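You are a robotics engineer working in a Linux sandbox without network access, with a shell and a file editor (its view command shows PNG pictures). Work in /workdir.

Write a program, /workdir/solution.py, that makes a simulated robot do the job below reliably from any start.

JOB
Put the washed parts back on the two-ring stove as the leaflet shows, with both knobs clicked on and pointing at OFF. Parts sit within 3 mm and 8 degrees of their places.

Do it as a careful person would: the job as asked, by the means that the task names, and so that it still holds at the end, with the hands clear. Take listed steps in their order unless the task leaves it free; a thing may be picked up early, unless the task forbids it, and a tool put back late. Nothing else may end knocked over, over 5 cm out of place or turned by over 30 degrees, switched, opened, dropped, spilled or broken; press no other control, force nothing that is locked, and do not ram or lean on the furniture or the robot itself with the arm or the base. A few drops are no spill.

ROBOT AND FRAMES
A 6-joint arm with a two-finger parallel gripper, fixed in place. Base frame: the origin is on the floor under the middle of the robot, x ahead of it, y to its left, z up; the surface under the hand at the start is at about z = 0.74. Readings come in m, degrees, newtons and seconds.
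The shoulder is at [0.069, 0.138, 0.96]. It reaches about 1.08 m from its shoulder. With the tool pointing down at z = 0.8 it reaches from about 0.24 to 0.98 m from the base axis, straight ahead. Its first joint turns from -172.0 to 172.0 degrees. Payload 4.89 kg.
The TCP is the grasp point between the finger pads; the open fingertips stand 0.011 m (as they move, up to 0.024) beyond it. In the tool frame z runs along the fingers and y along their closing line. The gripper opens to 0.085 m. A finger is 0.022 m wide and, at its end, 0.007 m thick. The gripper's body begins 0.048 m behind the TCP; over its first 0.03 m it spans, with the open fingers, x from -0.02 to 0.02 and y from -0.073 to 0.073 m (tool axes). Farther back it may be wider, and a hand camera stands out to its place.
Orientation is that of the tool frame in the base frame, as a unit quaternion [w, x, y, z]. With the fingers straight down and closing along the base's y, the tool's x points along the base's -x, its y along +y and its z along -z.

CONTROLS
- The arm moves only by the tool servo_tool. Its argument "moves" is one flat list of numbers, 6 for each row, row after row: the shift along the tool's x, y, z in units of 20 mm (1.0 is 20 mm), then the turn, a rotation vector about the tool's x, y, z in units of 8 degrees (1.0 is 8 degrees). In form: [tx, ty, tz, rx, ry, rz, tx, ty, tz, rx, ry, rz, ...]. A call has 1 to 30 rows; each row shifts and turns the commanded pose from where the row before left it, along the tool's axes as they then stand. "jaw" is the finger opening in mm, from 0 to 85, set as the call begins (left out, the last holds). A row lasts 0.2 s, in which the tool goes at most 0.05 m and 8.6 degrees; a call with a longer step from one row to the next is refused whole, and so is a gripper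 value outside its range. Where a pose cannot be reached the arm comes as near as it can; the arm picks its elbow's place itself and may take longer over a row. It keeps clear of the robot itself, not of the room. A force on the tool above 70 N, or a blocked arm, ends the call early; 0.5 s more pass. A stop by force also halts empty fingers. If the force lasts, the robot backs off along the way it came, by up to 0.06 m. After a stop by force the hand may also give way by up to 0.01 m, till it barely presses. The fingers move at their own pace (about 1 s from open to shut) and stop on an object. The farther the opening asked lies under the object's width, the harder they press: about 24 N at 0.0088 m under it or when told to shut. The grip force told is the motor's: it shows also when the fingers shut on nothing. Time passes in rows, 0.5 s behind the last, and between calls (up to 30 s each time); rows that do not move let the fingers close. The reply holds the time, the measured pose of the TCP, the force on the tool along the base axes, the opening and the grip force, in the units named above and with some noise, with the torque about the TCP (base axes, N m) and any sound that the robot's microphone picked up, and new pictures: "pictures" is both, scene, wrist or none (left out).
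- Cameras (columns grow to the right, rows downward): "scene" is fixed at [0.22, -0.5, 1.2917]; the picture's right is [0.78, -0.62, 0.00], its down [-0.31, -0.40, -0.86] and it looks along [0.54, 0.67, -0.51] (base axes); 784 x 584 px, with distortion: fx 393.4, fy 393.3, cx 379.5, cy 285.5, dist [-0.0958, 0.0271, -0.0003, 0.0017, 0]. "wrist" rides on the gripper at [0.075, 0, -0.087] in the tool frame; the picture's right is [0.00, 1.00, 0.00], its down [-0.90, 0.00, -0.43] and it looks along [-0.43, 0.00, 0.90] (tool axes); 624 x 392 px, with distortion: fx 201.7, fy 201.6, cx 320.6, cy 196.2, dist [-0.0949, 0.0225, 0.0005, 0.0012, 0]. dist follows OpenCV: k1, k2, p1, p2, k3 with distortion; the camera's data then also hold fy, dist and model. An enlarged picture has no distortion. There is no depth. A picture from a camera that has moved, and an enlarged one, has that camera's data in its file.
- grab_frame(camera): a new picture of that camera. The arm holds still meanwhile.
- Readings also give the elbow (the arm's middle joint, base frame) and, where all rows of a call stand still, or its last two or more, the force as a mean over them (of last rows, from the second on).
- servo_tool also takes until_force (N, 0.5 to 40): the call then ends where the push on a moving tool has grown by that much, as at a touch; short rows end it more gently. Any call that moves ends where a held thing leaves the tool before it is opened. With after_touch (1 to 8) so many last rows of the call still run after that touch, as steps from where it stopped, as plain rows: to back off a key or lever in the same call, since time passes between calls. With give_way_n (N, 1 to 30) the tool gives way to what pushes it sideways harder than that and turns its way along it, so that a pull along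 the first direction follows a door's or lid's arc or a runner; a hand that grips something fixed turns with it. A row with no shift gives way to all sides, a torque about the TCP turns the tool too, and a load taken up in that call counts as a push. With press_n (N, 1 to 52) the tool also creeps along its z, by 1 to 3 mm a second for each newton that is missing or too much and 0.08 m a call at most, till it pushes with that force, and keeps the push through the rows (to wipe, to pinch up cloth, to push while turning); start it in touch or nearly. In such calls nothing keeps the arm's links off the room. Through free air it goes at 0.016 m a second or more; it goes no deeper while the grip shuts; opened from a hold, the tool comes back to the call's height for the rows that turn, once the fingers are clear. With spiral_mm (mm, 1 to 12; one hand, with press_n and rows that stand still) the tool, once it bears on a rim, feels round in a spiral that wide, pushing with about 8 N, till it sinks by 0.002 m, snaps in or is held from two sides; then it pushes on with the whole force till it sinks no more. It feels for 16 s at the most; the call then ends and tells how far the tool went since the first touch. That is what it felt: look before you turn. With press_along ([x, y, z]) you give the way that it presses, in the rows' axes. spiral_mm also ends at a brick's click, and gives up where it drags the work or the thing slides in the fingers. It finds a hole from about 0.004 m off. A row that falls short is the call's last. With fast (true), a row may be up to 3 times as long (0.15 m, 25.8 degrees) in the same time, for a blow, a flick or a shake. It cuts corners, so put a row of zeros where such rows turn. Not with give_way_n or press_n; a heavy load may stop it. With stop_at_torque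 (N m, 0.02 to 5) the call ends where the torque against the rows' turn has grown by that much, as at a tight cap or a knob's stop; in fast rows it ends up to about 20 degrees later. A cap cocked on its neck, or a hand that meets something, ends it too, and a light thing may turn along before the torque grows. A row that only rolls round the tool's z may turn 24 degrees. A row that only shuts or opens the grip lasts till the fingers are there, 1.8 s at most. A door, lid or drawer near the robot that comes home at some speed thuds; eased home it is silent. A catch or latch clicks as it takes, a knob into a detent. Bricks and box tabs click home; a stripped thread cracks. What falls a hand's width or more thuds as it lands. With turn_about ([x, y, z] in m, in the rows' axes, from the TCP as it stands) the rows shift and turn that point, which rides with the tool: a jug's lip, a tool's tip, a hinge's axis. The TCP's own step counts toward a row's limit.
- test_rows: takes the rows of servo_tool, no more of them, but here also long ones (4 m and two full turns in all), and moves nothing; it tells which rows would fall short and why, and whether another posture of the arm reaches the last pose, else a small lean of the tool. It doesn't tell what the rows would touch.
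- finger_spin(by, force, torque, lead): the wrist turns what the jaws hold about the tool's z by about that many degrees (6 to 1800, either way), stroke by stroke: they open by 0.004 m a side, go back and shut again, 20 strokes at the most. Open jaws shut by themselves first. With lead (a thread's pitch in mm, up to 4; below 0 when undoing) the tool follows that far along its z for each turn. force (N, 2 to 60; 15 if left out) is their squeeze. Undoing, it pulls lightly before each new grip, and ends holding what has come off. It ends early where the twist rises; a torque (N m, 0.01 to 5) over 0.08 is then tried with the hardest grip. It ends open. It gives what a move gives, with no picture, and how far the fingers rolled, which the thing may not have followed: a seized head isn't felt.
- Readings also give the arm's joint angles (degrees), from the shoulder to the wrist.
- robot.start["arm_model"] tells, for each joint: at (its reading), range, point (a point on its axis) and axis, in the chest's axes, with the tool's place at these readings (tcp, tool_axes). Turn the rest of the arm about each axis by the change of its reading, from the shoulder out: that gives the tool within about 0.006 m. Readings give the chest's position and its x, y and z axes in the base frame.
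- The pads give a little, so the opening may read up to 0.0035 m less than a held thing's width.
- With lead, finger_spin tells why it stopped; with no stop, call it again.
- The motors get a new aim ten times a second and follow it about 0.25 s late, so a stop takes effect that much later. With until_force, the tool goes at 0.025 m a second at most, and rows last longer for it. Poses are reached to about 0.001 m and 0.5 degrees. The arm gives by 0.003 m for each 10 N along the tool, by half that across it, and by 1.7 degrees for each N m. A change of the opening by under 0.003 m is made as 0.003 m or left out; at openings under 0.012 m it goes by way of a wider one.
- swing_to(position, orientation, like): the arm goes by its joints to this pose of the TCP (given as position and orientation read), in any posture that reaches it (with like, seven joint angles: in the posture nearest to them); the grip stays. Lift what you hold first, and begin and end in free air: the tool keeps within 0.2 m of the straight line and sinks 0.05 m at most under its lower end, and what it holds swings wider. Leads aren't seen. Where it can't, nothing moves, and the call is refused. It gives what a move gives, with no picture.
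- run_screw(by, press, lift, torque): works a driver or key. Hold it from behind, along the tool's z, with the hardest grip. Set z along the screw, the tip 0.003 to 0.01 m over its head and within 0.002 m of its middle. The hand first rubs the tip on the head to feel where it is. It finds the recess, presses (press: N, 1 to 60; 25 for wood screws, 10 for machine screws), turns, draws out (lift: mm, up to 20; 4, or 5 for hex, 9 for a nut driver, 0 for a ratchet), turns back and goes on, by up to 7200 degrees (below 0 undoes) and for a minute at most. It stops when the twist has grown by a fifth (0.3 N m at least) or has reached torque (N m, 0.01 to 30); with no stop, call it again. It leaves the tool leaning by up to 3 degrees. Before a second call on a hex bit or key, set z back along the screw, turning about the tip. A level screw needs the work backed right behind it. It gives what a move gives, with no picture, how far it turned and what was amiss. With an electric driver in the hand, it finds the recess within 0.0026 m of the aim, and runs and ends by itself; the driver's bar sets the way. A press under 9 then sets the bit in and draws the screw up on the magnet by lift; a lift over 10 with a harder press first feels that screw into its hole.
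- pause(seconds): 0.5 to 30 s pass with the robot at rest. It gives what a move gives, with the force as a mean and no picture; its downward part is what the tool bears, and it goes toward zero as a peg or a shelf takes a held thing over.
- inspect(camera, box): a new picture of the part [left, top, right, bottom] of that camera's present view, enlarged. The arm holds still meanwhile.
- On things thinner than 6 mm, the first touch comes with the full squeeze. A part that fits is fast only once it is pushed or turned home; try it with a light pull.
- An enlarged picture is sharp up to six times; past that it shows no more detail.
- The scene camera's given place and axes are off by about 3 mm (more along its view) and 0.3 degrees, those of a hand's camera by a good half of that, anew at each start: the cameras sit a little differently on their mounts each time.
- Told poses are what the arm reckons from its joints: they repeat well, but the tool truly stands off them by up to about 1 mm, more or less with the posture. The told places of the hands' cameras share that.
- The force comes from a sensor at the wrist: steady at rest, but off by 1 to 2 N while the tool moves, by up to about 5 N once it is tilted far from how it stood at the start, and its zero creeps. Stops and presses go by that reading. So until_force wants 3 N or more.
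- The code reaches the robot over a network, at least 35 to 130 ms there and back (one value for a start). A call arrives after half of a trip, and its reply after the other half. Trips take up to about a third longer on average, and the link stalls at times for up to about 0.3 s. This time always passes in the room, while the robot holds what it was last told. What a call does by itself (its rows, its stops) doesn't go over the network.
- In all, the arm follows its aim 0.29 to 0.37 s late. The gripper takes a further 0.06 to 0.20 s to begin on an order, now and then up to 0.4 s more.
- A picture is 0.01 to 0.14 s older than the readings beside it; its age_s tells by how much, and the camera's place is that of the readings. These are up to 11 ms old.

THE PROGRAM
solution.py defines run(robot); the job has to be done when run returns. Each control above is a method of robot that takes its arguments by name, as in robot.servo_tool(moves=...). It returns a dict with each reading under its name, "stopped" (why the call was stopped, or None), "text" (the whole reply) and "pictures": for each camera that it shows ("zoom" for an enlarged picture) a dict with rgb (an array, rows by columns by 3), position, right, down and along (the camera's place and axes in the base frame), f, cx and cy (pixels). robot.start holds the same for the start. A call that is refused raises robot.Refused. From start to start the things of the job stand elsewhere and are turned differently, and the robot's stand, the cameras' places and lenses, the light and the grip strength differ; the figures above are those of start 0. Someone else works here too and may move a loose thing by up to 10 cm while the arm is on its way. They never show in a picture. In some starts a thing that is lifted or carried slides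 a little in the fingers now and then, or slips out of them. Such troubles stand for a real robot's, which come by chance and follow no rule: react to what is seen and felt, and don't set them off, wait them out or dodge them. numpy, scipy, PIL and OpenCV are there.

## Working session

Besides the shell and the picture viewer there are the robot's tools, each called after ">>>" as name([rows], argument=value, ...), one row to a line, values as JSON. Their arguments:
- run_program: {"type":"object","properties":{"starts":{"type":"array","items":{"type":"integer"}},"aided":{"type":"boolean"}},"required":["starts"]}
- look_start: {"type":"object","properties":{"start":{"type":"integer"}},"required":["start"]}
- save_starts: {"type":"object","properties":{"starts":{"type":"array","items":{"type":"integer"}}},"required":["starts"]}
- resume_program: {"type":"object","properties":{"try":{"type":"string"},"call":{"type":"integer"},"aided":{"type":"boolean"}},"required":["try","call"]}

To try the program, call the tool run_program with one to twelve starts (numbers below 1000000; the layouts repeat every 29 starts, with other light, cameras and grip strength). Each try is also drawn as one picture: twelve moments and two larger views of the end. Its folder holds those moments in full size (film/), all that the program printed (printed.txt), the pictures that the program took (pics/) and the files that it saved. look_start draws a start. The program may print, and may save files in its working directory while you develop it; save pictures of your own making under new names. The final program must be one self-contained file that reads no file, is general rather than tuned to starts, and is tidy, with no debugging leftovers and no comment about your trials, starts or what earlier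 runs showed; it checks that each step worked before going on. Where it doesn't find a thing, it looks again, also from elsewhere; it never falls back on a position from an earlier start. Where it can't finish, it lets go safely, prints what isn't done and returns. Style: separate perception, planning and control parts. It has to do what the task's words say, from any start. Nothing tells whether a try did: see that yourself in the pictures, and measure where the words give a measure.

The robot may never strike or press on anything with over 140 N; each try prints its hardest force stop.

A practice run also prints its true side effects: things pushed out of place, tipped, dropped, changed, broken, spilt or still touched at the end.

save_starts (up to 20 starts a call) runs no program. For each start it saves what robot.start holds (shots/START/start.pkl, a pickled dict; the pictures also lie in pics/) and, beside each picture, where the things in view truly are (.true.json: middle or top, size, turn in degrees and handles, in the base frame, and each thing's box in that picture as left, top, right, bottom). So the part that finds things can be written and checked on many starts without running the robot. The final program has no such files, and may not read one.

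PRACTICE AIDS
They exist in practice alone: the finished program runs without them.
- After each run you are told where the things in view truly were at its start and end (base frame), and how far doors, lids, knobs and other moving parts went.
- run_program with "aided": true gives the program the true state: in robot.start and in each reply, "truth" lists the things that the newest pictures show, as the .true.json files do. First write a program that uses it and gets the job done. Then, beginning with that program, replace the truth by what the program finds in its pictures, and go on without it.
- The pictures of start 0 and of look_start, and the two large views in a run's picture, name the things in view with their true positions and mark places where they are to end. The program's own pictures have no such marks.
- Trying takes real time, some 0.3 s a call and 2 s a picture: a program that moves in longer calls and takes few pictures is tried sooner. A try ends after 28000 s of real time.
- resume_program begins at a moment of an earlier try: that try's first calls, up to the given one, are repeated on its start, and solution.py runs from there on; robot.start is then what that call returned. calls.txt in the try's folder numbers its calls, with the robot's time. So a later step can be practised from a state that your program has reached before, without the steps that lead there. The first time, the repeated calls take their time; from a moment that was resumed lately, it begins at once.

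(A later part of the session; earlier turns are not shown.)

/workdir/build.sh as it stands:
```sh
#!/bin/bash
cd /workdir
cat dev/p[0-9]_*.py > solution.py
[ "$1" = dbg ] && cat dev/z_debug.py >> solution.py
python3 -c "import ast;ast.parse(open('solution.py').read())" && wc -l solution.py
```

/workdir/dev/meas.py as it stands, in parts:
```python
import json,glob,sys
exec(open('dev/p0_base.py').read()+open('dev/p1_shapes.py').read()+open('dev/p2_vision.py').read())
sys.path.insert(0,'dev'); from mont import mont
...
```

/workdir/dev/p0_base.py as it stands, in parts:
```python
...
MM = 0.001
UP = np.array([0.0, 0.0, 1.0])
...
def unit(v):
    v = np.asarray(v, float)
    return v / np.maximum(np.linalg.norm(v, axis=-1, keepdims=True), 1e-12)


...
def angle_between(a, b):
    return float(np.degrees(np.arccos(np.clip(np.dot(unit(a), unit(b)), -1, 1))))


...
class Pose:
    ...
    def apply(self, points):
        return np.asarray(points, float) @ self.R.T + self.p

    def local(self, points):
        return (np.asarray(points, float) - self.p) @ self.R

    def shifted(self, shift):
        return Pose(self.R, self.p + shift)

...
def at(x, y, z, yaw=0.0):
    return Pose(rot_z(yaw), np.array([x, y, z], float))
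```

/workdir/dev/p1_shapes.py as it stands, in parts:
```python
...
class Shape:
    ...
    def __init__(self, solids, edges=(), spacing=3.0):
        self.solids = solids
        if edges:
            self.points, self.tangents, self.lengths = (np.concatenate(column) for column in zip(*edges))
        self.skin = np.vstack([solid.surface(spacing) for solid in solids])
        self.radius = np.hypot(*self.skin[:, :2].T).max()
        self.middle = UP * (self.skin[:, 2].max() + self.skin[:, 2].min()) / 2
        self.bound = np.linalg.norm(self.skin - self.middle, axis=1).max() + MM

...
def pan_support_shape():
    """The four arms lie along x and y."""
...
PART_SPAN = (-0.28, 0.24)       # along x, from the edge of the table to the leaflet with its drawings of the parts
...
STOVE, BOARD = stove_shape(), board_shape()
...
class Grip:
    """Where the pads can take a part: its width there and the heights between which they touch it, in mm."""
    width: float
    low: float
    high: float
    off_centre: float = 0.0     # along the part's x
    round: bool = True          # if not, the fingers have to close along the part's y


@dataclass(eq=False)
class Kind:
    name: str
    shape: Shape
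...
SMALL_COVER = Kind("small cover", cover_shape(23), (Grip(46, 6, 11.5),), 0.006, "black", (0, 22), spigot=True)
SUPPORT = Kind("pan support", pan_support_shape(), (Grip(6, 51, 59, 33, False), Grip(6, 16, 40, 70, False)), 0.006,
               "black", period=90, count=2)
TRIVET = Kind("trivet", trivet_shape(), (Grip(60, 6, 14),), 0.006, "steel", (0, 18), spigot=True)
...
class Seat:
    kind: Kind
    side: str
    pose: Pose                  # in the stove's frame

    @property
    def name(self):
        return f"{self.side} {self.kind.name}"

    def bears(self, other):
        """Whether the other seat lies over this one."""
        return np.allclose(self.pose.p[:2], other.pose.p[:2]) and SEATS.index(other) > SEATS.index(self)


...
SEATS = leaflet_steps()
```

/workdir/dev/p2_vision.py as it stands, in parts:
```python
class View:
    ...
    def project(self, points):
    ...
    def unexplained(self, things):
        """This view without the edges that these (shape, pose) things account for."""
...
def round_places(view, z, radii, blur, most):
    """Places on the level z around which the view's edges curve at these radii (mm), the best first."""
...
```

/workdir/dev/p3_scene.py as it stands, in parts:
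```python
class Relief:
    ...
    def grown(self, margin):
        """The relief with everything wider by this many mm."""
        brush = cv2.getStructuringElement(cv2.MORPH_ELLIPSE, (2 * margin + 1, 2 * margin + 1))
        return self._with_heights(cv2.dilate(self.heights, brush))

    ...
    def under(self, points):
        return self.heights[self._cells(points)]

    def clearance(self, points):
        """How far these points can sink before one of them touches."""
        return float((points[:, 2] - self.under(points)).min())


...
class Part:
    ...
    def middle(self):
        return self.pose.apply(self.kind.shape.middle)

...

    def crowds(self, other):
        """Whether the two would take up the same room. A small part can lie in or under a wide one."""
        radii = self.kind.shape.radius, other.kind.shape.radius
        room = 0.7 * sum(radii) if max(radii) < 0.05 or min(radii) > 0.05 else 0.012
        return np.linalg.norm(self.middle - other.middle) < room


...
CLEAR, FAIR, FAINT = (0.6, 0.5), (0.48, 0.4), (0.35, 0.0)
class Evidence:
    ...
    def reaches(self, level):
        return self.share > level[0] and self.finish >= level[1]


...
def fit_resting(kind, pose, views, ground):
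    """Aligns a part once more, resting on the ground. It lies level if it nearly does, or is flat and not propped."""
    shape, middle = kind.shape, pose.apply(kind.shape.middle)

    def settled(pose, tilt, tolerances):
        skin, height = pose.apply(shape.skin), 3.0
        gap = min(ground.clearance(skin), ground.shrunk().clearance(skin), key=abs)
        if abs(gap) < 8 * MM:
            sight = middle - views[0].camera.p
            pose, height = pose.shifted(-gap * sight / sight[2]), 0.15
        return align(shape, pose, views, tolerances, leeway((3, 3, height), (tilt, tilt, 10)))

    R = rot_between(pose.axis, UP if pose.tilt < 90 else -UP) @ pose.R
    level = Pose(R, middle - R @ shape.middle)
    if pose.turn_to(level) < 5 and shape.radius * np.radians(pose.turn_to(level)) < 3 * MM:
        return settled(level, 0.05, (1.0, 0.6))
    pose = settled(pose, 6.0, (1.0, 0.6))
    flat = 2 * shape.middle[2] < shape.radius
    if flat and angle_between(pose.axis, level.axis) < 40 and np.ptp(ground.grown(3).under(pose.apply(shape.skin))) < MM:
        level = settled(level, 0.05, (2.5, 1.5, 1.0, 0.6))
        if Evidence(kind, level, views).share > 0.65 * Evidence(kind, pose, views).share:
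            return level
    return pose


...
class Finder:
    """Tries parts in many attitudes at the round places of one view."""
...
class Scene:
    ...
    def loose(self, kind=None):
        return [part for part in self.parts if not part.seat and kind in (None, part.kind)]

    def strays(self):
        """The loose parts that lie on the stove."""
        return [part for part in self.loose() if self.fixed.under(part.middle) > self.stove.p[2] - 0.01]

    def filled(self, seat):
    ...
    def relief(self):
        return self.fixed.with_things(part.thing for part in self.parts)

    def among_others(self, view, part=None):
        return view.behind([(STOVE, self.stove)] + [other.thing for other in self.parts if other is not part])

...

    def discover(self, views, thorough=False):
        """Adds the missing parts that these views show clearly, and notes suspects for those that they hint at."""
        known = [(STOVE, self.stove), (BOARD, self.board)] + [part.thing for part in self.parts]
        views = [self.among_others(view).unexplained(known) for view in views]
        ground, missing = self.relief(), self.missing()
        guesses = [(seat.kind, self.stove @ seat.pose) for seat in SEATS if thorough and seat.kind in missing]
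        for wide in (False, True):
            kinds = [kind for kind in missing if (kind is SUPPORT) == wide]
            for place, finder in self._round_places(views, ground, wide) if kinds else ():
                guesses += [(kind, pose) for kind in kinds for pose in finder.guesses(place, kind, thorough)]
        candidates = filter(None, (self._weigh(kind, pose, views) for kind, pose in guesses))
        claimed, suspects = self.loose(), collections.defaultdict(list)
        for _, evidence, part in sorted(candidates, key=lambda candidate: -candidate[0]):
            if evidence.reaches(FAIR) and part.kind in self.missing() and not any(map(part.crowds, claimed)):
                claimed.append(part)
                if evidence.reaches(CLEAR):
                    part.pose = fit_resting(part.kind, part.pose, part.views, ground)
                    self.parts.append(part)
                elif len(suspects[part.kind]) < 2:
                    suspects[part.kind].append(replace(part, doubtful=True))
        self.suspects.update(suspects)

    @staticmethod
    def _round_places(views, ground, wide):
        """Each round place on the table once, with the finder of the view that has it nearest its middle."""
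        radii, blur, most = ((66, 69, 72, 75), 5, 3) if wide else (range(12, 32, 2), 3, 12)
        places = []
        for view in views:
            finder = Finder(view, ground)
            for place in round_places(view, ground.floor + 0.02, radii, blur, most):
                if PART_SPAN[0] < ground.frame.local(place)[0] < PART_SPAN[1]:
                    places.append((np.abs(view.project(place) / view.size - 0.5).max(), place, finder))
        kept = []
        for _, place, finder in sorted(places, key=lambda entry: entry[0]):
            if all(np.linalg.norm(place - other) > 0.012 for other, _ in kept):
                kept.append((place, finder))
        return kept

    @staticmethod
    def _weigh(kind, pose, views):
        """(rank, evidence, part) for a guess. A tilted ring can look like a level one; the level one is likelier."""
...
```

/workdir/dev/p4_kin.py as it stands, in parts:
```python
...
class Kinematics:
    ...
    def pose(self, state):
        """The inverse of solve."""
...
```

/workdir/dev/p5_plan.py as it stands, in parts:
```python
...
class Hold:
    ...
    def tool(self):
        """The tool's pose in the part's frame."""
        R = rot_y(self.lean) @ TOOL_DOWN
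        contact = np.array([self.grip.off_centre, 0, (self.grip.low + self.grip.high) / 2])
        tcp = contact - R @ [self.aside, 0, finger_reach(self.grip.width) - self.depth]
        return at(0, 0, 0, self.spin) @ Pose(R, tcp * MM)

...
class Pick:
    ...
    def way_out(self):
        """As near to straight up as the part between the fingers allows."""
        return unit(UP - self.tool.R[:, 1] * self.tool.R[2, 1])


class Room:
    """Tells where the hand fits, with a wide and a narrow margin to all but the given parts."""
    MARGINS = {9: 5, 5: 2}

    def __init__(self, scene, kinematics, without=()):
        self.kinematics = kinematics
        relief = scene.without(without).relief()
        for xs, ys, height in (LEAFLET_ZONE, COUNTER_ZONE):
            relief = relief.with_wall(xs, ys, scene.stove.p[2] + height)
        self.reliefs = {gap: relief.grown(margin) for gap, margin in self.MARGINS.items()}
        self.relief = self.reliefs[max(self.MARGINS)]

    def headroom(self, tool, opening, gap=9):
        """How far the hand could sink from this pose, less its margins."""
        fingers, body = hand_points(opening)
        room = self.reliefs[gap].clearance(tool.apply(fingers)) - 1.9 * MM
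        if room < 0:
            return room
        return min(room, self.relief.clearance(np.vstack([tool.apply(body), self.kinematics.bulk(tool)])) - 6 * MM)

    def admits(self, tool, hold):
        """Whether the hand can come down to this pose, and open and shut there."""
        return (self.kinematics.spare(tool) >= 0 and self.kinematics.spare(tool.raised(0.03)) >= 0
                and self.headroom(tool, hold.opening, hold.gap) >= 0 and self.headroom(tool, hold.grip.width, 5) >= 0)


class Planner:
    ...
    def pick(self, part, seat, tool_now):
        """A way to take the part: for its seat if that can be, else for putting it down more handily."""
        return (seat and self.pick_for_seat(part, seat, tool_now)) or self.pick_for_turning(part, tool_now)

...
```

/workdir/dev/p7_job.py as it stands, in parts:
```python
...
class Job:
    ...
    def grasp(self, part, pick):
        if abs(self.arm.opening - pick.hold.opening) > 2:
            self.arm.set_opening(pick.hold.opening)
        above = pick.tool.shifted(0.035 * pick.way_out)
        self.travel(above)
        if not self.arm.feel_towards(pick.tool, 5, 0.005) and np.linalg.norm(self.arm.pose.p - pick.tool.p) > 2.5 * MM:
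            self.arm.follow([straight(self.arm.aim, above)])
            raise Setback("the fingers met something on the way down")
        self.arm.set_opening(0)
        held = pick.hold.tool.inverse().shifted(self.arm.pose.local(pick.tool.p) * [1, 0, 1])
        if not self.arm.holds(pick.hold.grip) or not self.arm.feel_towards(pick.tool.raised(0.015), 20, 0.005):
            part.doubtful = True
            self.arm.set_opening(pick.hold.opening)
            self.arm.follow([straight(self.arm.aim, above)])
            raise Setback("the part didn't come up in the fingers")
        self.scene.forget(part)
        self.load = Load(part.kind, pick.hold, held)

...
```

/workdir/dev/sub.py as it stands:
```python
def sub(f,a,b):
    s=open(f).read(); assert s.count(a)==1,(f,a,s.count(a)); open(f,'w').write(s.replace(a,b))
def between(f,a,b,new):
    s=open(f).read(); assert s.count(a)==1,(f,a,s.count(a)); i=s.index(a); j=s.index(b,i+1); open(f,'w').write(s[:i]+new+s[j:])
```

View /tmp/s.png

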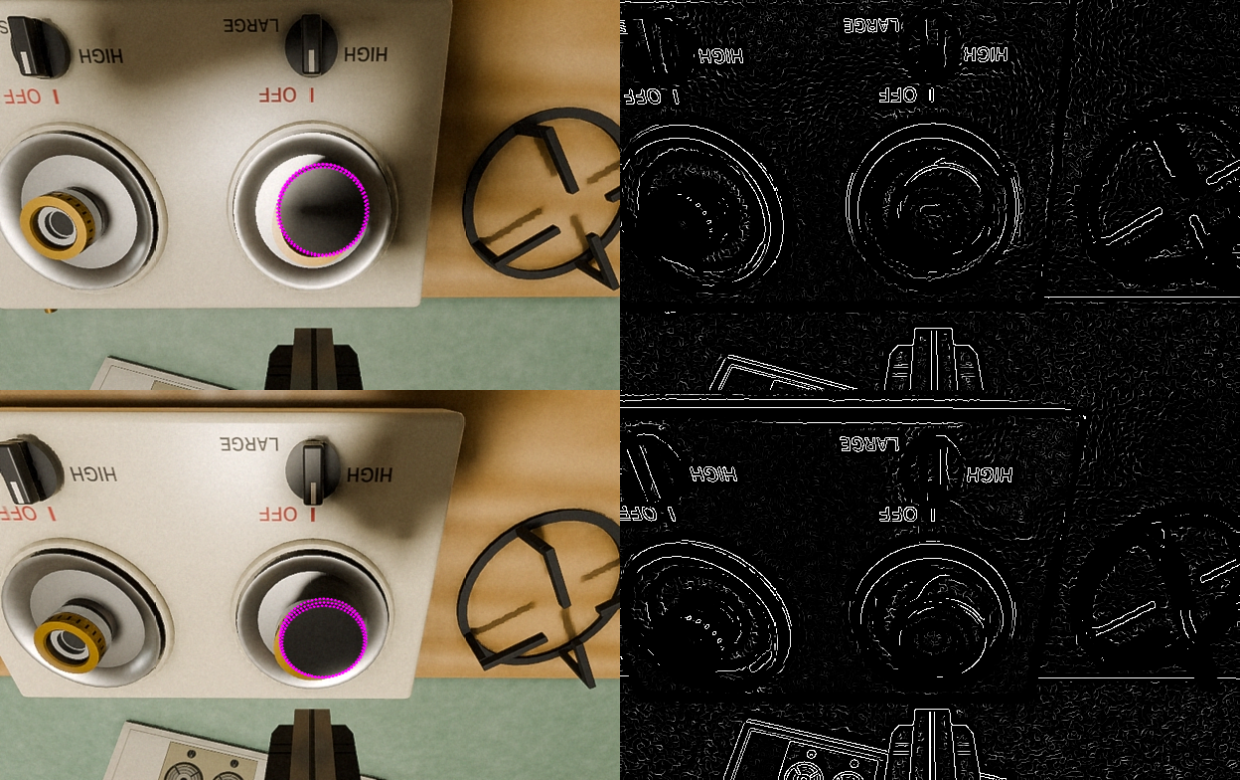

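```bash
cd /workdir; python3 - <<'EOF'
exec(open('dev/sub.py').read())
f='dev/p3_scene.py'
between(f,"    def discover(self, views","    @staticmethod\n    def _weigh",
'''    def discover(self, views, thorough=False):
        """Adds the missing parts that these views show clearly, and notes suspects for those that they hint at."""
        known = [(STOVE, self.stove), (BOARD, self.board)] + [part.thing for part in self.parts]
        sights = [self.among_others(view).unexplained(known) for view in views]
        ground, missing = self.relief(), self.missing()
        guesses = [(seat.kind, self.stove @ seat.pose) for seat in SEATS if thorough and seat.kind in missing]
        finders = [Finder(sight, ground) for sight in sights]
        for wide in (False, True):
            kinds = [kind for kind in missing if (kind is SUPPORT) == wide]
            for place, finder in self._round_places(views, finders, wide, thorough) if kinds else ():
                guesses += [(kind, pose) for kind in kinds for pose in finder.guesses(place, kind, thorough)]
        candidates = filter(None, (self._weigh(kind, pose, sights) for kind, pose in guesses))
        claimed, suspects = self.loose(), collections.defaultdict(list)
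        for _, evidence, part in sorted(candidates, key=lambda candidate: -candidate[0]):
            if evidence.reaches(FAIR) and part.kind in self.missing() and not any(map(part.crowds, claimed)) \\
                    and not part.would_topple(ground):
                claimed.append(part)
                if evidence.reaches(CLEAR):
                    part.pose = fit_resting(part.kind, part.pose, part.views, ground)
                    self.parts.append(part)
                elif len(suspects[part.kind]) < 2:
                    suspects[part.kind].append(replace(part, doubtful=True))
        self.suspects.update(suspects)

    def _round_places(self, views, finders, wide, on_stove_too):
        """Each round place once, with the finder of the view that has it nearest its middle."""
        size = ((66, 69, 72, 75), 5, 3) if wide else (range(12, 32, 2), 3, 12)
        places = []
        for view, finder in zip(views, finders):
            found = [place for place in round_places(finder.view, self.bare.floor + 0.02, *size)
                     if PART_SPAN[0] < self.stove.local(place)[0] < PART_SPAN[1]]
            if on_stove_too:
                found += filter(self.on_stove, round_places(view, self.stove.p[2] + 0.035, *size))
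            places += [(np.abs(view.project(place) / view.size - 0.5).max(), place, finder) for place in found]
        kept = []
        for _, place, finder in sorted(places, key=lambda entry: entry[0]):
            if all(np.linalg.norm(place - other) > 0.012 for other, _ in kept):
                kept.append((place, finder))
        return kept

''')
sub(f,'''    def strays(self):
        """The loose parts that lie on the stove."""
        return [part for part in self.loose() if self.fixed.under(part.middle) > self.stove.p[2] - 0.01]
''','''    def on_stove(self, point):
        return self.fixed.under(point) > self.stove.p[2] - 0.01

    def strays(self):
        return [part for part in self.loose() if self.on_stove(part.middle)]
''')
sub(f,'''    def crowds(self, other):''','''    def would_topple(self, ground):
        """Whether it is a flat part that leans steeply with nothing to lean on."""
        return self.kind.shape.flat and 12 < abs(self.pose.tilt - 90) < 50 and ground.is_level_under(*self.thing)

    def crowds(self, other):''')
sub(f,'''    def clearance(self, points):''','''    def is_level_under(self, shape, pose):
        return np.ptp(self.grown(3).under(pose.apply(shape.skin))) < MM

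    def clearance(self, points):''')
sub(f,'''    flat = 2 * shape.middle[2] < shape.radius
    if flat and angle_between(pose.axis, level.axis) < 40 and np.ptp(ground.grown(3).under(pose.apply(shape.skin))) < MM:
''','''    if shape.flat and angle_between(pose.axis, level.axis) < 40 and ground.is_level_under(shape, pose):
''')
sub('dev/p1_shapes.py',"        self.bound = np","        self.flat = 2 * self.middle[2] < self.radius\n        self.bound = np")
sub('dev/p1_shapes.py',"along the part's y\n\n\n@dataclass(eq=False)\nclass Kind","along the part's y\n    roofed: bool = False        # the part may stand out over it, so the fingers have to come in lengthwise\n\n\n@dataclass(eq=False)\nclass Kind")
sub('dev/p1_shapes.py','''SUPPORT = Kind("pan support", pan_support_shape(), (Grip(6, 51, 59, 33, False), Grip(6, 16, 40, 70, False)), 0.006,
               "black", period=90, count=2)''','''SUPPORT = Kind("pan support", pan_support_shape(), (Grip(6, 51, 59, 33, False), Grip(6, 16, 40, 70, False, True)),
               0.006, "black", period=90, count=2)''')
f='dev/p5_plan.py'
between(f,"    @property\n    def way_out(self):","\n\nclass Room",
'''    def approach(self, share=1.0):
        """A pose on the hand's way in, which leads as nearly straight down as the part allows."""
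        if self.hold.grip.roofed:
            return self.tool.shifted(-share * 0.048 * self.tool.axis)
        return self.tool.shifted(share * 0.035 * unit(UP - self.tool.R[:, 1] * self.tool.R[2, 1]))
''')
sub(f,'''                if room.admits(pick.tool, hold) and room.admits(pick.tool.shifted(0.02 * pick.way_out), hold) \\
                        and suits(hold):''','''                if room.admits(pick.tool, hold) and room.admits(pick.approach(0.6), hold) and suits(hold):''')
sub('dev/p7_job.py',"above = pick.tool.shifted(0.035 * pick.way_out)","above = pick.approach()")
EOF
python3 dev/t_drop.py
```

```text
016_start161 17 False 0.4s 5 new [] sus [] near []
016_start161 17 True 6.7s 69 new [] sus ['knob [506.0, 77.3, 758.4] t50 s0.55 f1.00 m31', 'knob [596.8, 180.6, 768.4] t94 s0.54 f1.00 m29'] near ['knob [596.8, 180.6, 768.4] t94 s0.54 f1.00 m29']
016_start161 19 False 0.6s 11 new ['knob [568.0, -27.8, 763.2] t0 s0.64 f0.97 m83'] sus [] near ['knob [597.7, 172.0, 763.1] t4 s0.27 f0.90 m-29']
016_start161 20 False 0.3s 5 new ['knob [568.4, -27.1, 763.2] t0 s0.71 f0.96 m92'] sus [] near []
016_start150 34 False 0.3s 0 new [] sus [] near []
016_start150 34 True 0.8s 2 new ['small burner [805.2, 142.3, 822.7] t0 s0.63 f1.00 m65'] sus [] near ['small burner [805.2, 142.3, 822.7] t0 s0.63 f1.00 m65']
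016_start150 35 False 0.3s 0 new [] sus [] near []
016_start150 35 True 0.8s 1 new ['small burner [805.1, 142.3, 822.7] t0 s0.63 f1.00 m62'] sus [] near ['small burner [805.1, 142.3, 822.7] t0 s0.63 f1.00 m62']
016_start163 30 False 0.3s 0 new [] sus [] near []
016_start163 30 True 0.8s 1 new [] sus ['small burner [854.4, 192.0, 823.6] t2 s0.55 f1.00 m46'] near ['small burner [854.4, 192.0, 823.6] t2 s0.55 f1.00 m46']
016_start163 31 False 0.3s 0 new [] sus [] near []
016_start163 31 True 0.9s 3 new [] sus ['small burner [854.6, 191.8, 823.6] t1 s0.57 f1.00 m50'] near ['small burner [854.6, 191.8, 823.6] t1 s0.57 f1.00 m50']
016_start145 59 False 0.4s 3 new ['trivet [654.1, 115.8, 758.6] t180 s0.89 f0.95 m235'] sus [] near ['trivet [654.1, 115.8, 758.6] t180 s0.89 f0.95 m235']
016_start147 66 False 0.6s 4 new [] sus ['trivet [785.1, 75.4, 833.5] t160 s0.59 f1.00 m127'] near ['trivet [785.1, 75.4, 833.5] t160 s0.59 f1.00 m127']
016_start147 66 True 2.2s 15 new ['trivet [785.5, 75.3, 823.9] t162 s0.80 f1.00 m242'] sus [] near ['trivet [785.6, 75.5, 827.6] t162 s0.81 f1.00 m242']
016_start146 58 False 0.2s 0 new [] sus [] near []
016_start146 58 True 9.5s 6 new ['pan support [797.6, 427.0, 781.1] t180 s0.79 f0.95 m490'] sus [] near ['pan support [797.6, 427.0, 781.1] t180 s0.79 f0.95 m490']
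017_start150 64 False 0.3s 1 new [] sus [] near []
017_start150 64 True 2.9s 19 new ['large cover [792.0, 325.0, 853.2] t0 s0.73 f0.99 m91'] sus [] near ['large cover [792.0, 325.0, 853.2] t0 s0.73 f0.99 m91']
017_start150 65 False 0.4s 3 new [] sus ['large cover [1009.2, 173.3, 751.5] t16 s0.49 f0.59 m14'] near []
017_start150 65 True 2.4s 13 new ['large cover [791.8, 325.0, 853.2] t0 s0.73 f1.00 m84'] sus [] near ['large cover [795.3, 325.7, 847.3] t2 s0.76 f1.00 m92']
017_start150 67 False 0.3s 1 new [] sus [] near []
017_start150 67 True 2.6s 15 new ['large cover [791.6, 324.9, 856.7] t8 s0.67 f0.99 m79'] sus [] near ['large cover [792.3, 324.8, 853.2] t2 s0.68 f0.99 m80']
```

```bash
cd /workdir; ./build.sh dbg; cat dev/z_fault.py >> solution.py
```

```text
2015 solution.py
```

>>> run_program(starts=[147,150,178,181,183,186,188,191], aided=true)

```text
start 147: the program ran to its end; ended at 547 s after 365 calls; force stops 0; side effects: none; picture: runs/018_start147/film.png
truly, at the start (base frame, m): two-ring stove middle [0.825, 0.18, 0.786], turned -90.0 degrees; drip pan middle [0.68, 0.46, 0.758], turned -90.0 degrees; large burner middle [0.75, 0.58, 0.768], turned -90.0 degrees; large flame ring middle [0.655, 0.58, 0.758], turned -90.0 degrees; large burner cover middle [0.655, 0.345, 0.758], turned -90.0 degrees; pan support middle [0.868, 0.532, 0.781], turned 1.0 degrees; drip pan middle [0.645, -0.094, 0.758], turned 6.0 degrees; small burner middle [0.75, -0.22, 0.768], turned -90.0 degrees; small flame ring middle [0.695, -0.301, 0.746], turned -139.0 degrees; small burner cover middle [0.655, 0.015, 0.758], turned -90.0 degrees; pan support middle [0.899, -0.16, 0.781], turned 137.0 degrees; coffee pot trivet middle [0.655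, 0.18, 0.759], turned -90.0 degrees; gas knob middle [0.665, 0.274, 0.763], turned -27.0 degrees; gas knob middle [0.645, 0.105, 0.763], turned -109.0 degrees
truly, at the end (base frame, m): two-ring stove middle [0.825, 0.18, 0.786], turned -90.0 degrees; drip pan middle [0.853, 0.269, 0.813], turned -103.0 degrees; large burner middle [0.852, 0.268, 0.824], turned -105.0 degrees; large flame ring middle [0.852, 0.269, 0.84], turned -119.0 degrees; large burner cover middle [0.852, 0.27, 0.847], turned -97.0 degrees; pan support middle [0.853, 0.268, 0.836], turned 0.0 degrees; drip pan middle [0.853, 0.093, 0.813], turned 21.0 degrees; small burner middle [0.853, 0.092, 0.824], turned -59.0 degrees; small flame ring middle [0.852, 0.092, 0.84], turned -109.0 degrees; small burner cover middle [0.852, 0.092, 0.847], turned -80.0 degrees; pan support middle [0.853, 0.092, 0.836], turned -180.0 degrees; coffee pot trivet middle [0.853, 0.092, 0.867], turned -105.0 degrees; gas knob middle [0.745, 0.268, 0.821], turned -90.0 degrees; gas knob middle [0.745, 0.092, 0.821], turned -90.0 degrees
truly, parts that move: churn crank turns from 0 (shut) to 360 (open) degrees: 0 at the start, 0 to 0 on the way, 0 at the end; churn paddle turns from 0 (shut) to 360 (open) degrees: 0 at the start, 0 to 0 on the way, 0 at the end
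left drip pan: a move was stopped (TEST DROP at [0.774, 0.37, 0.867])
left large cover: a move was stopped (TEST DROP at [0.84, 0.274, 0.888])
All parts are back on the stove.

start 150: the program ran to its end; ended at 813 s after 513 calls; force stops 0; side effects: none; picture: runs/018_start150/film.png
truly, at the start (base frame, m): two-ring stove middle [0.775, 0.23, 0.786], turned -90.0 degrees; drip pan middle [0.585, 0.521, 0.758], turned 170.0 degrees; large burner middle [0.713, 0.694, 0.759], turned -5.0 degrees; large flame ring middle [0.605, 0.63, 0.758], turned -90.0 degrees; large burner cover middle [0.605, 0.395, 0.758], turned -90.0 degrees; pan support middle [0.805, 0.525, 0.781], turned -101.0 degrees; drip pan middle [0.63, -0.05, 0.758], turned -90.0 degrees; small burner middle [0.757, -0.001, 0.768], turned -41.0 degrees; small flame ring middle [0.6, -0.224, 0.754], turned -152.0 degrees; small burner cover middle [0.576, 0.061, 0.758], turned -8.0 degrees; pan support middle [0.836, -0.148, 0.781], turned -5.0 degrees; coffee pot trivet middle [0.605, 0.23, 0.759], turned -90.0 degrees; gas knob middle [0.605, 0.315, 0.763], turned -115.0 degrees; gas knob middle [0.604, 0.136, 0.763], turned -105.0 degrees
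truly, at the end (base frame, m): two-ring stove middle [0.775, 0.23, 0.786], turned -90.0 degrees; drip pan middle [0.803, 0.318, 0.813], turned 153.0 degrees; large burner middle [0.804, 0.318, 0.824], turned -34.0 degrees; large flame ring middle [0.803, 0.318, 0.84], turned -120.0 degrees; large burner cover middle [0.803, 0.318, 0.847], turned -95.0 degrees; pan support middle [0.803, 0.318, 0.836], turned -90.0 degrees; drip pan middle [0.803, 0.142, 0.813], turned -73.0 degrees; small burner middle [0.804, 0.142, 0.824], turned 23.0 degrees; small flame ring middle [0.803, 0.142, 0.84], turned -99.0 degrees; small burner cover middle [0.803, 0.142, 0.847], turned 8.0 degrees; pan support middle [0.803, 0.142, 0.836], turned 0.0 degrees; coffee pot trivet middle [0.802, 0.142, 0.867], turned -101.0 degrees; gas knob middle [0.695, 0.318, 0.821], turned -90.0 degrees; gas knob middle [0.695, 0.142, 0.821], turned -90.0 degrees
truly, parts that move: churn crank turns from 0 (shut) to 360 (open) degrees: 0 at the start, 0 to 0 on the way, 0 at the end; churn paddle turns from 0 (shut) to 360 (open) degrees: 0 at the start, 0 to 0 on the way, 0 at the end
left knob: a move was stopped (TEST DROP at [0.697, 0.318, 0.875])
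left drip pan: a move was stopped (TEST DROP at [0.69, 0.446, 0.866])
left drip pan: a move was stopped (TEST DROP at [0.699, 0.436, 0.866])
right drip pan: a move was stopped (TEST DROP at [0.782, 0.104, 0.866])
right small burner: a move was stopped (TEST DROP at [0.802, 0.13, 0.873])
right small burner: a move was stopped (TEST DROP at [0.801, 0.146, 0.878])
All parts are back on the stove.

start 178: the program ran to its end; ended at 886 s after 504 calls; force stops 0; side effects: none; picture: runs/018_start178/film.png
truly, at the start (base frame, m): two-ring stove middle [0.775, 0.08, 0.786], turned -90.0 degrees; drip pan middle [0.63, 0.36, 0.758], turned -90.0 degrees; large burner middle [0.771, 0.547, 0.756], turned 131.0 degrees; large flame ring middle [0.555, 0.526, 0.754], turned -114.0 degrees; large burner cover middle [0.568, 0.241, 0.758], turned -62.0 degrees; pan support middle [0.805, 0.375, 0.781], turned -101.0 degrees; drip pan middle [0.63, -0.2, 0.758], turned -90.0 degrees; small burner middle [0.618, -0.4, 0.756], turned -176.0 degrees; small flame ring middle [0.7, -0.399, 0.746], turned 99.0 degrees; small burner cover middle [0.595, -0.095, 0.758], turned -41.0 degrees; pan support middle [0.819, -0.242, 0.781], turned 87.0 degrees; coffee pot trivet middle [0.605, 0.08, 0.759], turned -90.0 degrees; gas knob middle [0.581, 0.152, 0.763], turned 50.0 degrees; gas knob middle [0.605, -0.005, 0.763], turned -65.0 degrees; stove parts board middle [0.73, 0.08, 0.75], turned -90.0 degrees
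truly, at the end (base frame, m): two-ring stove middle [0.775, 0.08, 0.786], turned -90.0 degrees; drip pan middle [0.803, 0.168, 0.813], turned -105.0 degrees; large burner middle [0.803, 0.168, 0.824], turned 108.0 degrees; large flame ring middle [0.802, 0.167, 0.84], turned -143.0 degrees; large burner cover middle [0.802, 0.168, 0.847], turned -62.0 degrees; pan support middle [0.803, 0.168, 0.836], turned -90.0 degrees; drip pan middle [0.804, -0.008, 0.813], turned -74.0 degrees; small burner middle [0.803, -0.007, 0.824], turned -126.0 degrees; small flame ring middle [0.803, -0.007, 0.84], turned 131.0 degrees; small burner cover middle [0.802, -0.007, 0.847], turned -22.0 degrees; pan support middle [0.803, -0.007, 0.836], turned 90.0 degrees; coffee pot trivet middle [0.804, -0.007, 0.867], turned -90.0 degrees; gas knob middle [0.695, 0.168, 0.821], turned -89.0 degrees; gas knob middle [0.695, -0.008, 0.821], turned -90.0 degrees; stove parts board middle [0.73, 0.08, 0.75], turned -90.0 degrees
truly, parts that move: churn crank turns from 0 (shut) to 360 (open) degrees: 0 at the start, 0 to 0 on the way, 0 at the end; churn paddle turns from 0 (shut) to 360 (open) degrees: 0 at the start, 0 to 0 on the way, 0 at the end
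left knob: a move was stopped (TEST DROP at [0.636, 0.161, 0.874])
right knob: a move was stopped (TEST DROP at [0.696, -0.007, 0.874])
right small burner: a move was stopped (stopped in row 4: the held thing left the tool; the commanded pose is now the measured one)
right small burner: a move was stopped (stopped in row 4: the held thing left the tool; the commanded pose is now the measured one)
left large cover: a move was stopped (TEST DROP at [0.727, 0.201, 0.887])
right pan support: the part didn't come up in the fingers
right pan support: a move was stopped (TEST DROP at [0.828, -0.03, 0.946])
All parts are back on the stove.

start 181: the program ran to its end; ended at 736 s after 476 calls; force stops 0; side effects: none; picture: runs/018_start181/film.png
truly, at the start (base frame, m): two-ring stove middle [0.825, 0.18, 0.786], turned -90.0 degrees; drip pan middle [0.68, 0.46, 0.758], turned -90.0 degrees; large burner middle [0.764, 0.635, 0.756], turned -107.0 degrees; large flame ring middle [0.64, 0.598, 0.758], turned 2.0 degrees; large burner cover middle [0.655, 0.345, 0.758], turned -90.0 degrees; pan support middle [0.855, 0.475, 0.781], turned -101.0 degrees; drip pan middle [0.704, -0.112, 0.758], turned 161.0 degrees; small burner middle [0.78, -0.28, 0.758], turned -8.0 degrees; small flame ring middle [0.655, -0.22, 0.758], turned -90.0 degrees; small burner cover middle [0.655, 0.015, 0.758], turned -90.0 degrees; pan support middle [0.912, -0.194, 0.781], turned -97.0 degrees; coffee pot trivet middle [0.655, 0.18, 0.759], turned -90.0 degrees; gas knob middle [0.655, 0.265, 0.763], turned -115.0 degrees; gas knob middle [0.635, 0.112, 0.763], turned 59.0 degrees; stove parts board middle [0.78, 0.18, 0.75], turned -90.0 degrees
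truly, at the end (base frame, m): two-ring stove middle [0.825, 0.18, 0.786], turned -90.0 degrees; drip pan middle [0.852, 0.268, 0.813], turned -107.0 degrees; large burner middle [0.852, 0.268, 0.824], turned -136.0 degrees; large flame ring middle [0.852, 0.267, 0.84], turned -28.0 degrees; large burner cover middle [0.851, 0.267, 0.847], turned -93.0 degrees; pan support middle [0.853, 0.267, 0.836], turned -90.0 degrees; drip pan middle [0.853, 0.092, 0.813], turned -177.0 degrees; small burner middle [0.853, 0.091, 0.824], turned 30.0 degrees; small flame ring middle [0.853, 0.091, 0.84], turned -61.0 degrees; small burner cover middle [0.853, 0.091, 0.847], turned -76.0 degrees; pan support middle [0.853, 0.091, 0.836], turned -90.0 degrees; coffee pot trivet middle [0.853, 0.091, 0.867], turned -84.0 degrees; gas knob middle [0.745, 0.268, 0.821], turned -90.0 degrees; gas knob middle [0.745, 0.092, 0.821], turned -90.0 degrees; stove parts board middle [0.78, 0.18, 0.75], turned -90.0 degrees
truly, parts that move: churn crank turns from 0 (shut) to 360 (open) degrees: 0 at the start, 0 to 0 on the way, 0 at the end; churn paddle turns from 0 (shut) to 360 (open) degrees: 0 at the start, 0 to 0 on the way, 0 at the end
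left knob: a move was stopped (TEST DROP at [0.722, 0.267, 0.874])
right drip pan: a move was stopped (TEST DROP at [0.847, 0.078, 0.865])
right small burner: the hand had no way to the part
left large cover: a move was stopped (TEST DROP at [0.853, 0.268, 0.887])
left pan support: a move was stopped (TEST DROP at [0.83, 0.244, 0.946])
right pan support: a move was stopped (TEST DROP at [0.882, 0.054, 0.947])
right trivet: the fingers met something on the way down
All parts are back on the stove.

start 183: the program ran to its end; ended at 448 s after 272 calls; force stops 0; side effects: none; picture: runs/018_start183/film.png
truly, at the start (base frame, m): two-ring stove middle [0.825, 0.23, 0.786], turned -90.0 degrees; drip pan middle [0.68, 0.51, 0.758], turned -90.0 degrees; large burner middle [0.75, 0.63, 0.768], turned -90.0 degrees; large flame ring middle [0.617, 0.647, 0.758], turned 38.0 degrees; large burner cover middle [0.655, 0.395, 0.758], turned -90.0 degrees; pan support middle [0.855, 0.525, 0.781], turned -101.0 degrees; drip pan middle [0.68, -0.05, 0.758], turned -90.0 degrees; small burner middle [0.688, -0.243, 0.756], turned -93.0 degrees; small flame ring middle [0.679, -0.155, 0.758], turned 158.0 degrees; small burner cover middle [0.627, 0.065, 0.758], turned -179.0 degrees; pan support middle [0.919, -0.135, 0.781], turned 81.0 degrees; coffee pot trivet middle [0.655, 0.23, 0.759], turned -90.0 degrees; gas knob middle [0.635, 0.297, 0.763], turned -106.0 degrees; gas knob middle [0.655, 0.145, 0.763], turned -65.0 degrees; stove parts board middle [0.78, 0.23, 0.75], turned -90.0 degrees
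truly, at the end (base frame, m): two-ring stove middle [0.825, 0.23, 0.786], turned -90.0 degrees; drip pan middle [0.768, 0.441, 0.786], turned -110.0 degrees; large burner middle [0.75, 0.63, 0.768], turned -90.0 degrees; large flame ring middle [0.617, 0.647, 0.758], turned 38.0 degrees; large burner cover middle [0.655, 0.395, 0.758], turned -90.0 degrees; pan support middle [0.855, 0.525, 0.781], turned -101.0 degrees; drip pan middle [0.854, 0.318, 0.813], turned -60.0 degrees; small burner middle [0.688, -0.243, 0.756], turned -93.0 degrees; small flame ring middle [0.679, -0.155, 0.758], turned 158.0 degrees; small burner cover middle [0.627, 0.065, 0.758], turned -179.0 degrees; pan support middle [0.919, -0.135, 0.781], turned 81.0 degrees; coffee pot trivet middle [0.655, 0.23, 0.759], turned -90.0 degrees; gas knob middle [0.745, 0.318, 0.821], turned -90.0 degrees; gas knob middle [0.745, 0.142, 0.821], turned -90.0 degrees; stove parts board middle [0.78, 0.23, 0.75], turned -90.0 degrees
truly, parts that move: churn crank turns from 0 (shut) to 360 (open) degrees: 0 at the start, 0 to 0 on the way, 0 at the end; churn paddle turns from 0 (shut) to 360 (open) degrees: 0 at the start, 0 to 0 on the way, 0 at the end
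left knob: a move was stopped (TEST DROP at [0.746, 0.318, 0.874])
left drip pan: a move was stopped (TEST DROP at [0.847, 0.33, 0.866])
Stopping: the right drip pan wasn't found.
Not done: right drip pan, left large burner, right small burner, left large flame ring, right small flame ring, left large cover, right small cover, left pan support, right pan support, right trivet.

start 186: the program ran to its end; ended at 653 s after 415 calls; force stops 0; side effects: none; picture: runs/018_start186/film.png
truly, at the start (base frame, m): two-ring stove middle [0.775, 0.28, 0.786], turned -90.0 degrees; drip pan middle [0.656, 0.569, 0.758], turned 1.0 degrees; large burner middle [0.7, 0.68, 0.768], turned -90.0 degrees; large flame ring middle [0.608, 0.699, 0.758], turned -102.0 degrees; large burner cover middle [0.605, 0.445, 0.758], turned -90.0 degrees; pan support middle [0.828, 0.619, 0.781], turned -171.0 degrees; drip pan middle [0.607, -0.007, 0.758], turned 24.0 degrees; small burner middle [0.741, -0.153, 0.768], turned -115.0 degrees; small flame ring middle [0.653, -0.178, 0.753], turned 126.0 degrees; small burner cover middle [0.605, 0.115, 0.758], turned -90.0 degrees; pan support middle [0.847, -0.023, 0.781], turned 100.0 degrees; coffee pot trivet middle [0.605, 0.28, 0.759], turned -90.0 degrees; gas knob middle [0.605, 0.365, 0.763], turned -115.0 degrees; gas knob middle [0.574, 0.201, 0.763], turned -63.0 degrees; stove parts board middle [0.73, 0.28, 0.75], turned -90.0 degrees
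truly, at the end (base frame, m): two-ring stove middle [0.775, 0.28, 0.786], turned -90.0 degrees; drip pan middle [0.803, 0.368, 0.813], turned -14.0 degrees; large burner middle [0.803, 0.368, 0.824], turned -105.0 degrees; large flame ring middle [0.803, 0.368, 0.84], turned -131.0 degrees; large burner cover middle [0.803, 0.369, 0.847], turned -105.0 degrees; pan support middle [0.802, 0.368, 0.836], turned -180.0 degrees; drip pan middle [0.802, 0.193, 0.813], turned 39.0 degrees; small burner middle [0.803, 0.192, 0.824], turned -85.0 degrees; small flame ring middle [0.802, 0.192, 0.84], turned 176.0 degrees; small burner cover middle [0.802, 0.192, 0.847], turned -90.0 degrees; pan support middle [0.803, 0.192, 0.836], turned 90.0 degrees; coffee pot trivet middle [0.803, 0.193, 0.867], turned -76.0 degrees; gas knob middle [0.695, 0.192, 0.821], turned -90.0 degrees; gas knob middle [0.695, 0.368, 0.821], turned -90.0 degrees; stove parts board middle [0.73, 0.28, 0.75], turned -90.0 degrees
left knob: a move was stopped (TEST DROP at [0.694, 0.368, 0.874])
left large flame ring: a move was stopped (TEST DROP at [0.689, 0.6, 0.881])
left large cover: a move was stopped (TEST DROP at [0.791, 0.376, 0.888])
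left large cover: the part doesn't sit right
All parts are back on the stove.

start 188: the program ran to its end; ended at 464 s after 218 calls; force stops 0; side effects: none; picture: runs/018_start188/film.png
truly, at the start (base frame, m): two-ring stove middle [0.775, 0.23, 0.786], turned -90.0 degrees; drip pan middle [0.616, 0.512, 0.758], turned -3.0 degrees; large burner middle [0.785, 0.688, 0.756], turned 173.0 degrees; large flame ring middle [0.612, 0.654, 0.758], turned 53.0 degrees; large burner cover middle [0.605, 0.395, 0.758], turned -90.0 degrees; pan support middle [0.824, 0.525, 0.781], turned -159.0 degrees; drip pan middle [0.63, -0.05, 0.758], turned -90.0 degrees; small burner middle [0.758, -0.25, 0.756], turned -103.0 degrees; small flame ring middle [0.598, -0.247, 0.746], turned -66.0 degrees; small burner cover middle [0.618, 0.053, 0.758], turned -98.0 degrees; pan support middle [0.796, -0.123, 0.781], turned -2.0 degrees; coffee pot trivet middle [0.605, 0.23, 0.759], turned -90.0 degrees; gas knob middle [0.605, 0.315, 0.763], turned -115.0 degrees; gas knob middle [0.571, 0.142, 0.763], turned -165.0 degrees; stove parts board middle [0.73, 0.23, 0.75], turned -90.0 degrees
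truly, at the end (base frame, m): two-ring stove middle [0.775, 0.23, 0.786], turned -90.0 degrees; drip pan middle [0.616, 0.512, 0.758], turned -3.0 degrees; large burner middle [0.785, 0.688, 0.756], turned 173.0 degrees; large flame ring middle [0.612, 0.654, 0.758], turned 53.0 degrees; large burner cover middle [0.605, 0.395, 0.758], turned -90.0 degrees; pan support middle [0.824, 0.525, 0.781], turned -159.0 degrees; drip pan middle [0.63, -0.05, 0.758], turned -90.0 degrees; small burner middle [0.758, -0.25, 0.756], turned -103.0 degrees; small flame ring middle [0.598, -0.247, 0.746], turned -66.0 degrees; small burner cover middle [0.618, 0.053, 0.758], turned -98.0 degrees; pan support middle [0.796, -0.123, 0.781], turned -2.0 degrees; coffee pot trivet middle [0.605, 0.23, 0.759], turned -90.0 degrees; gas knob middle [0.695, 0.318, 0.821], turned -90.0 degrees; gas knob middle [0.647, 0.18, 0.763], turned -158.0 degrees; stove parts board middle [0.73, 0.23, 0.75], turned -90.0 degrees
truly, parts that move: churn crank turns from 0 (shut) to 360 (open) degrees: 0 at the start, 0 to 0 on the way, 0 at the end; churn paddle turns from 0 (shut) to 360 (open) degrees: 0 at the start, 0 to 0 on the way, 0 at the end
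right knob: a move was stopped (TEST DROP at [0.616, 0.142, 0.873])
right knob: a move was stopped (TEST DROP at [0.696, 0.142, 0.874])
right knob: the part is no longer where it was
right knob: the part is no longer where it was
right knob: the part is no longer where it was
right knob: the part is no longer where it was
right knob: the part is no longer where it was
right knob: the part is no longer where it was
right knob: the part is no longer where it was
right knob: the part is no longer where it was
right knob: the part is no longer where it was
Stopping: too many tries.
Not done: right knob, left drip pan, right drip pan, left large burner, right small burner, left large flame ring, right small flame ring, left large cover, right small cover, left pan support, right pan support, right trivet.

start 191: the program ran to its end; ended at 894 s after 515 calls; force stops 0; side effects: none; picture: runs/018_start191/film.png
truly, at the start (base frame, m): two-ring stove middle [0.775, 0.23, 0.786], turned -90.0 degrees; drip pan middle [0.63, 0.51, 0.758], turned -90.0 degrees; large burner middle [0.622, 0.703, 0.756], turned -92.0 degrees; large flame ring middle [0.605, 0.63, 0.758], turned -90.0 degrees; large burner cover middle [0.605, 0.395, 0.758], turned -90.0 degrees; pan support middle [0.805, 0.525, 0.781], turned -101.0 degrees; drip pan middle [0.614, -0.072, 0.758], turned 110.0 degrees; small burner middle [0.749, -0.272, 0.756], turned -21.0 degrees; small flame ring middle [0.642, -0.217, 0.756], turned 7.0 degrees; small burner cover middle [0.605, 0.065, 0.758], turned -90.0 degrees; pan support middle [0.881, -0.068, 0.781], turned 57.0 degrees; coffee pot trivet middle [0.568, 0.235, 0.759], turned -60.0 degrees; gas knob middle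 [0.605, 0.315, 0.763], turned -115.0 degrees; gas knob middle [0.618, 0.157, 0.763], turned 81.0 degrees; stove parts board middle [0.73, 0.23, 0.75], turned -90.0 degrees
truly, at the end (base frame, m): two-ring stove middle [0.775, 0.23, 0.786], turned -90.0 degrees; drip pan middle [0.803, 0.317, 0.813], turned -106.0 degrees; large burner middle [0.803, 0.317, 0.824], turned -122.0 degrees; large flame ring middle [0.803, 0.317, 0.84], turned -121.0 degrees; large burner cover middle [0.803, 0.317, 0.847], turned -105.0 degrees; pan support middle [0.803, 0.318, 0.836], turned -90.0 degrees; drip pan middle [0.802, 0.141, 0.813], turned 125.0 degrees; small burner middle [0.803, 0.141, 0.824], turned 105.0 degrees; small flame ring middle [0.803, 0.141, 0.84], turned 61.0 degrees; small burner cover middle [0.802, 0.141, 0.847], turned -65.0 degrees; pan support middle [0.802, 0.141, 0.836], turned 90.0 degrees; coffee pot trivet middle [0.802, 0.142, 0.867], turned -75.0 degrees; gas knob middle [0.695, 0.318, 0.821], turned -90.0 degrees; gas knob middle [0.695, 0.142, 0.821], turned -90.0 degrees; stove parts board middle [0.73, 0.23, 0.75], turned -90.0 degrees
right small burner: a move was stopped (TEST DROP at [0.699, -0.135, 0.855])
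right small cover: a move was stopped (TEST DROP at [0.802, 0.141, 0.89])
right small cover: a move was stopped (TEST DROP at [0.795, 0.128, 0.889])
left pan support: a move was stopped (TEST DROP at [0.831, 0.418, 0.949])
right pan support: a move was stopped (TEST DROP at [0.863, 0.01, 0.945])
right pan support: a move was stopped (TEST DROP at [0.864, 0.086, 0.947])
All parts are back on the stove.
```

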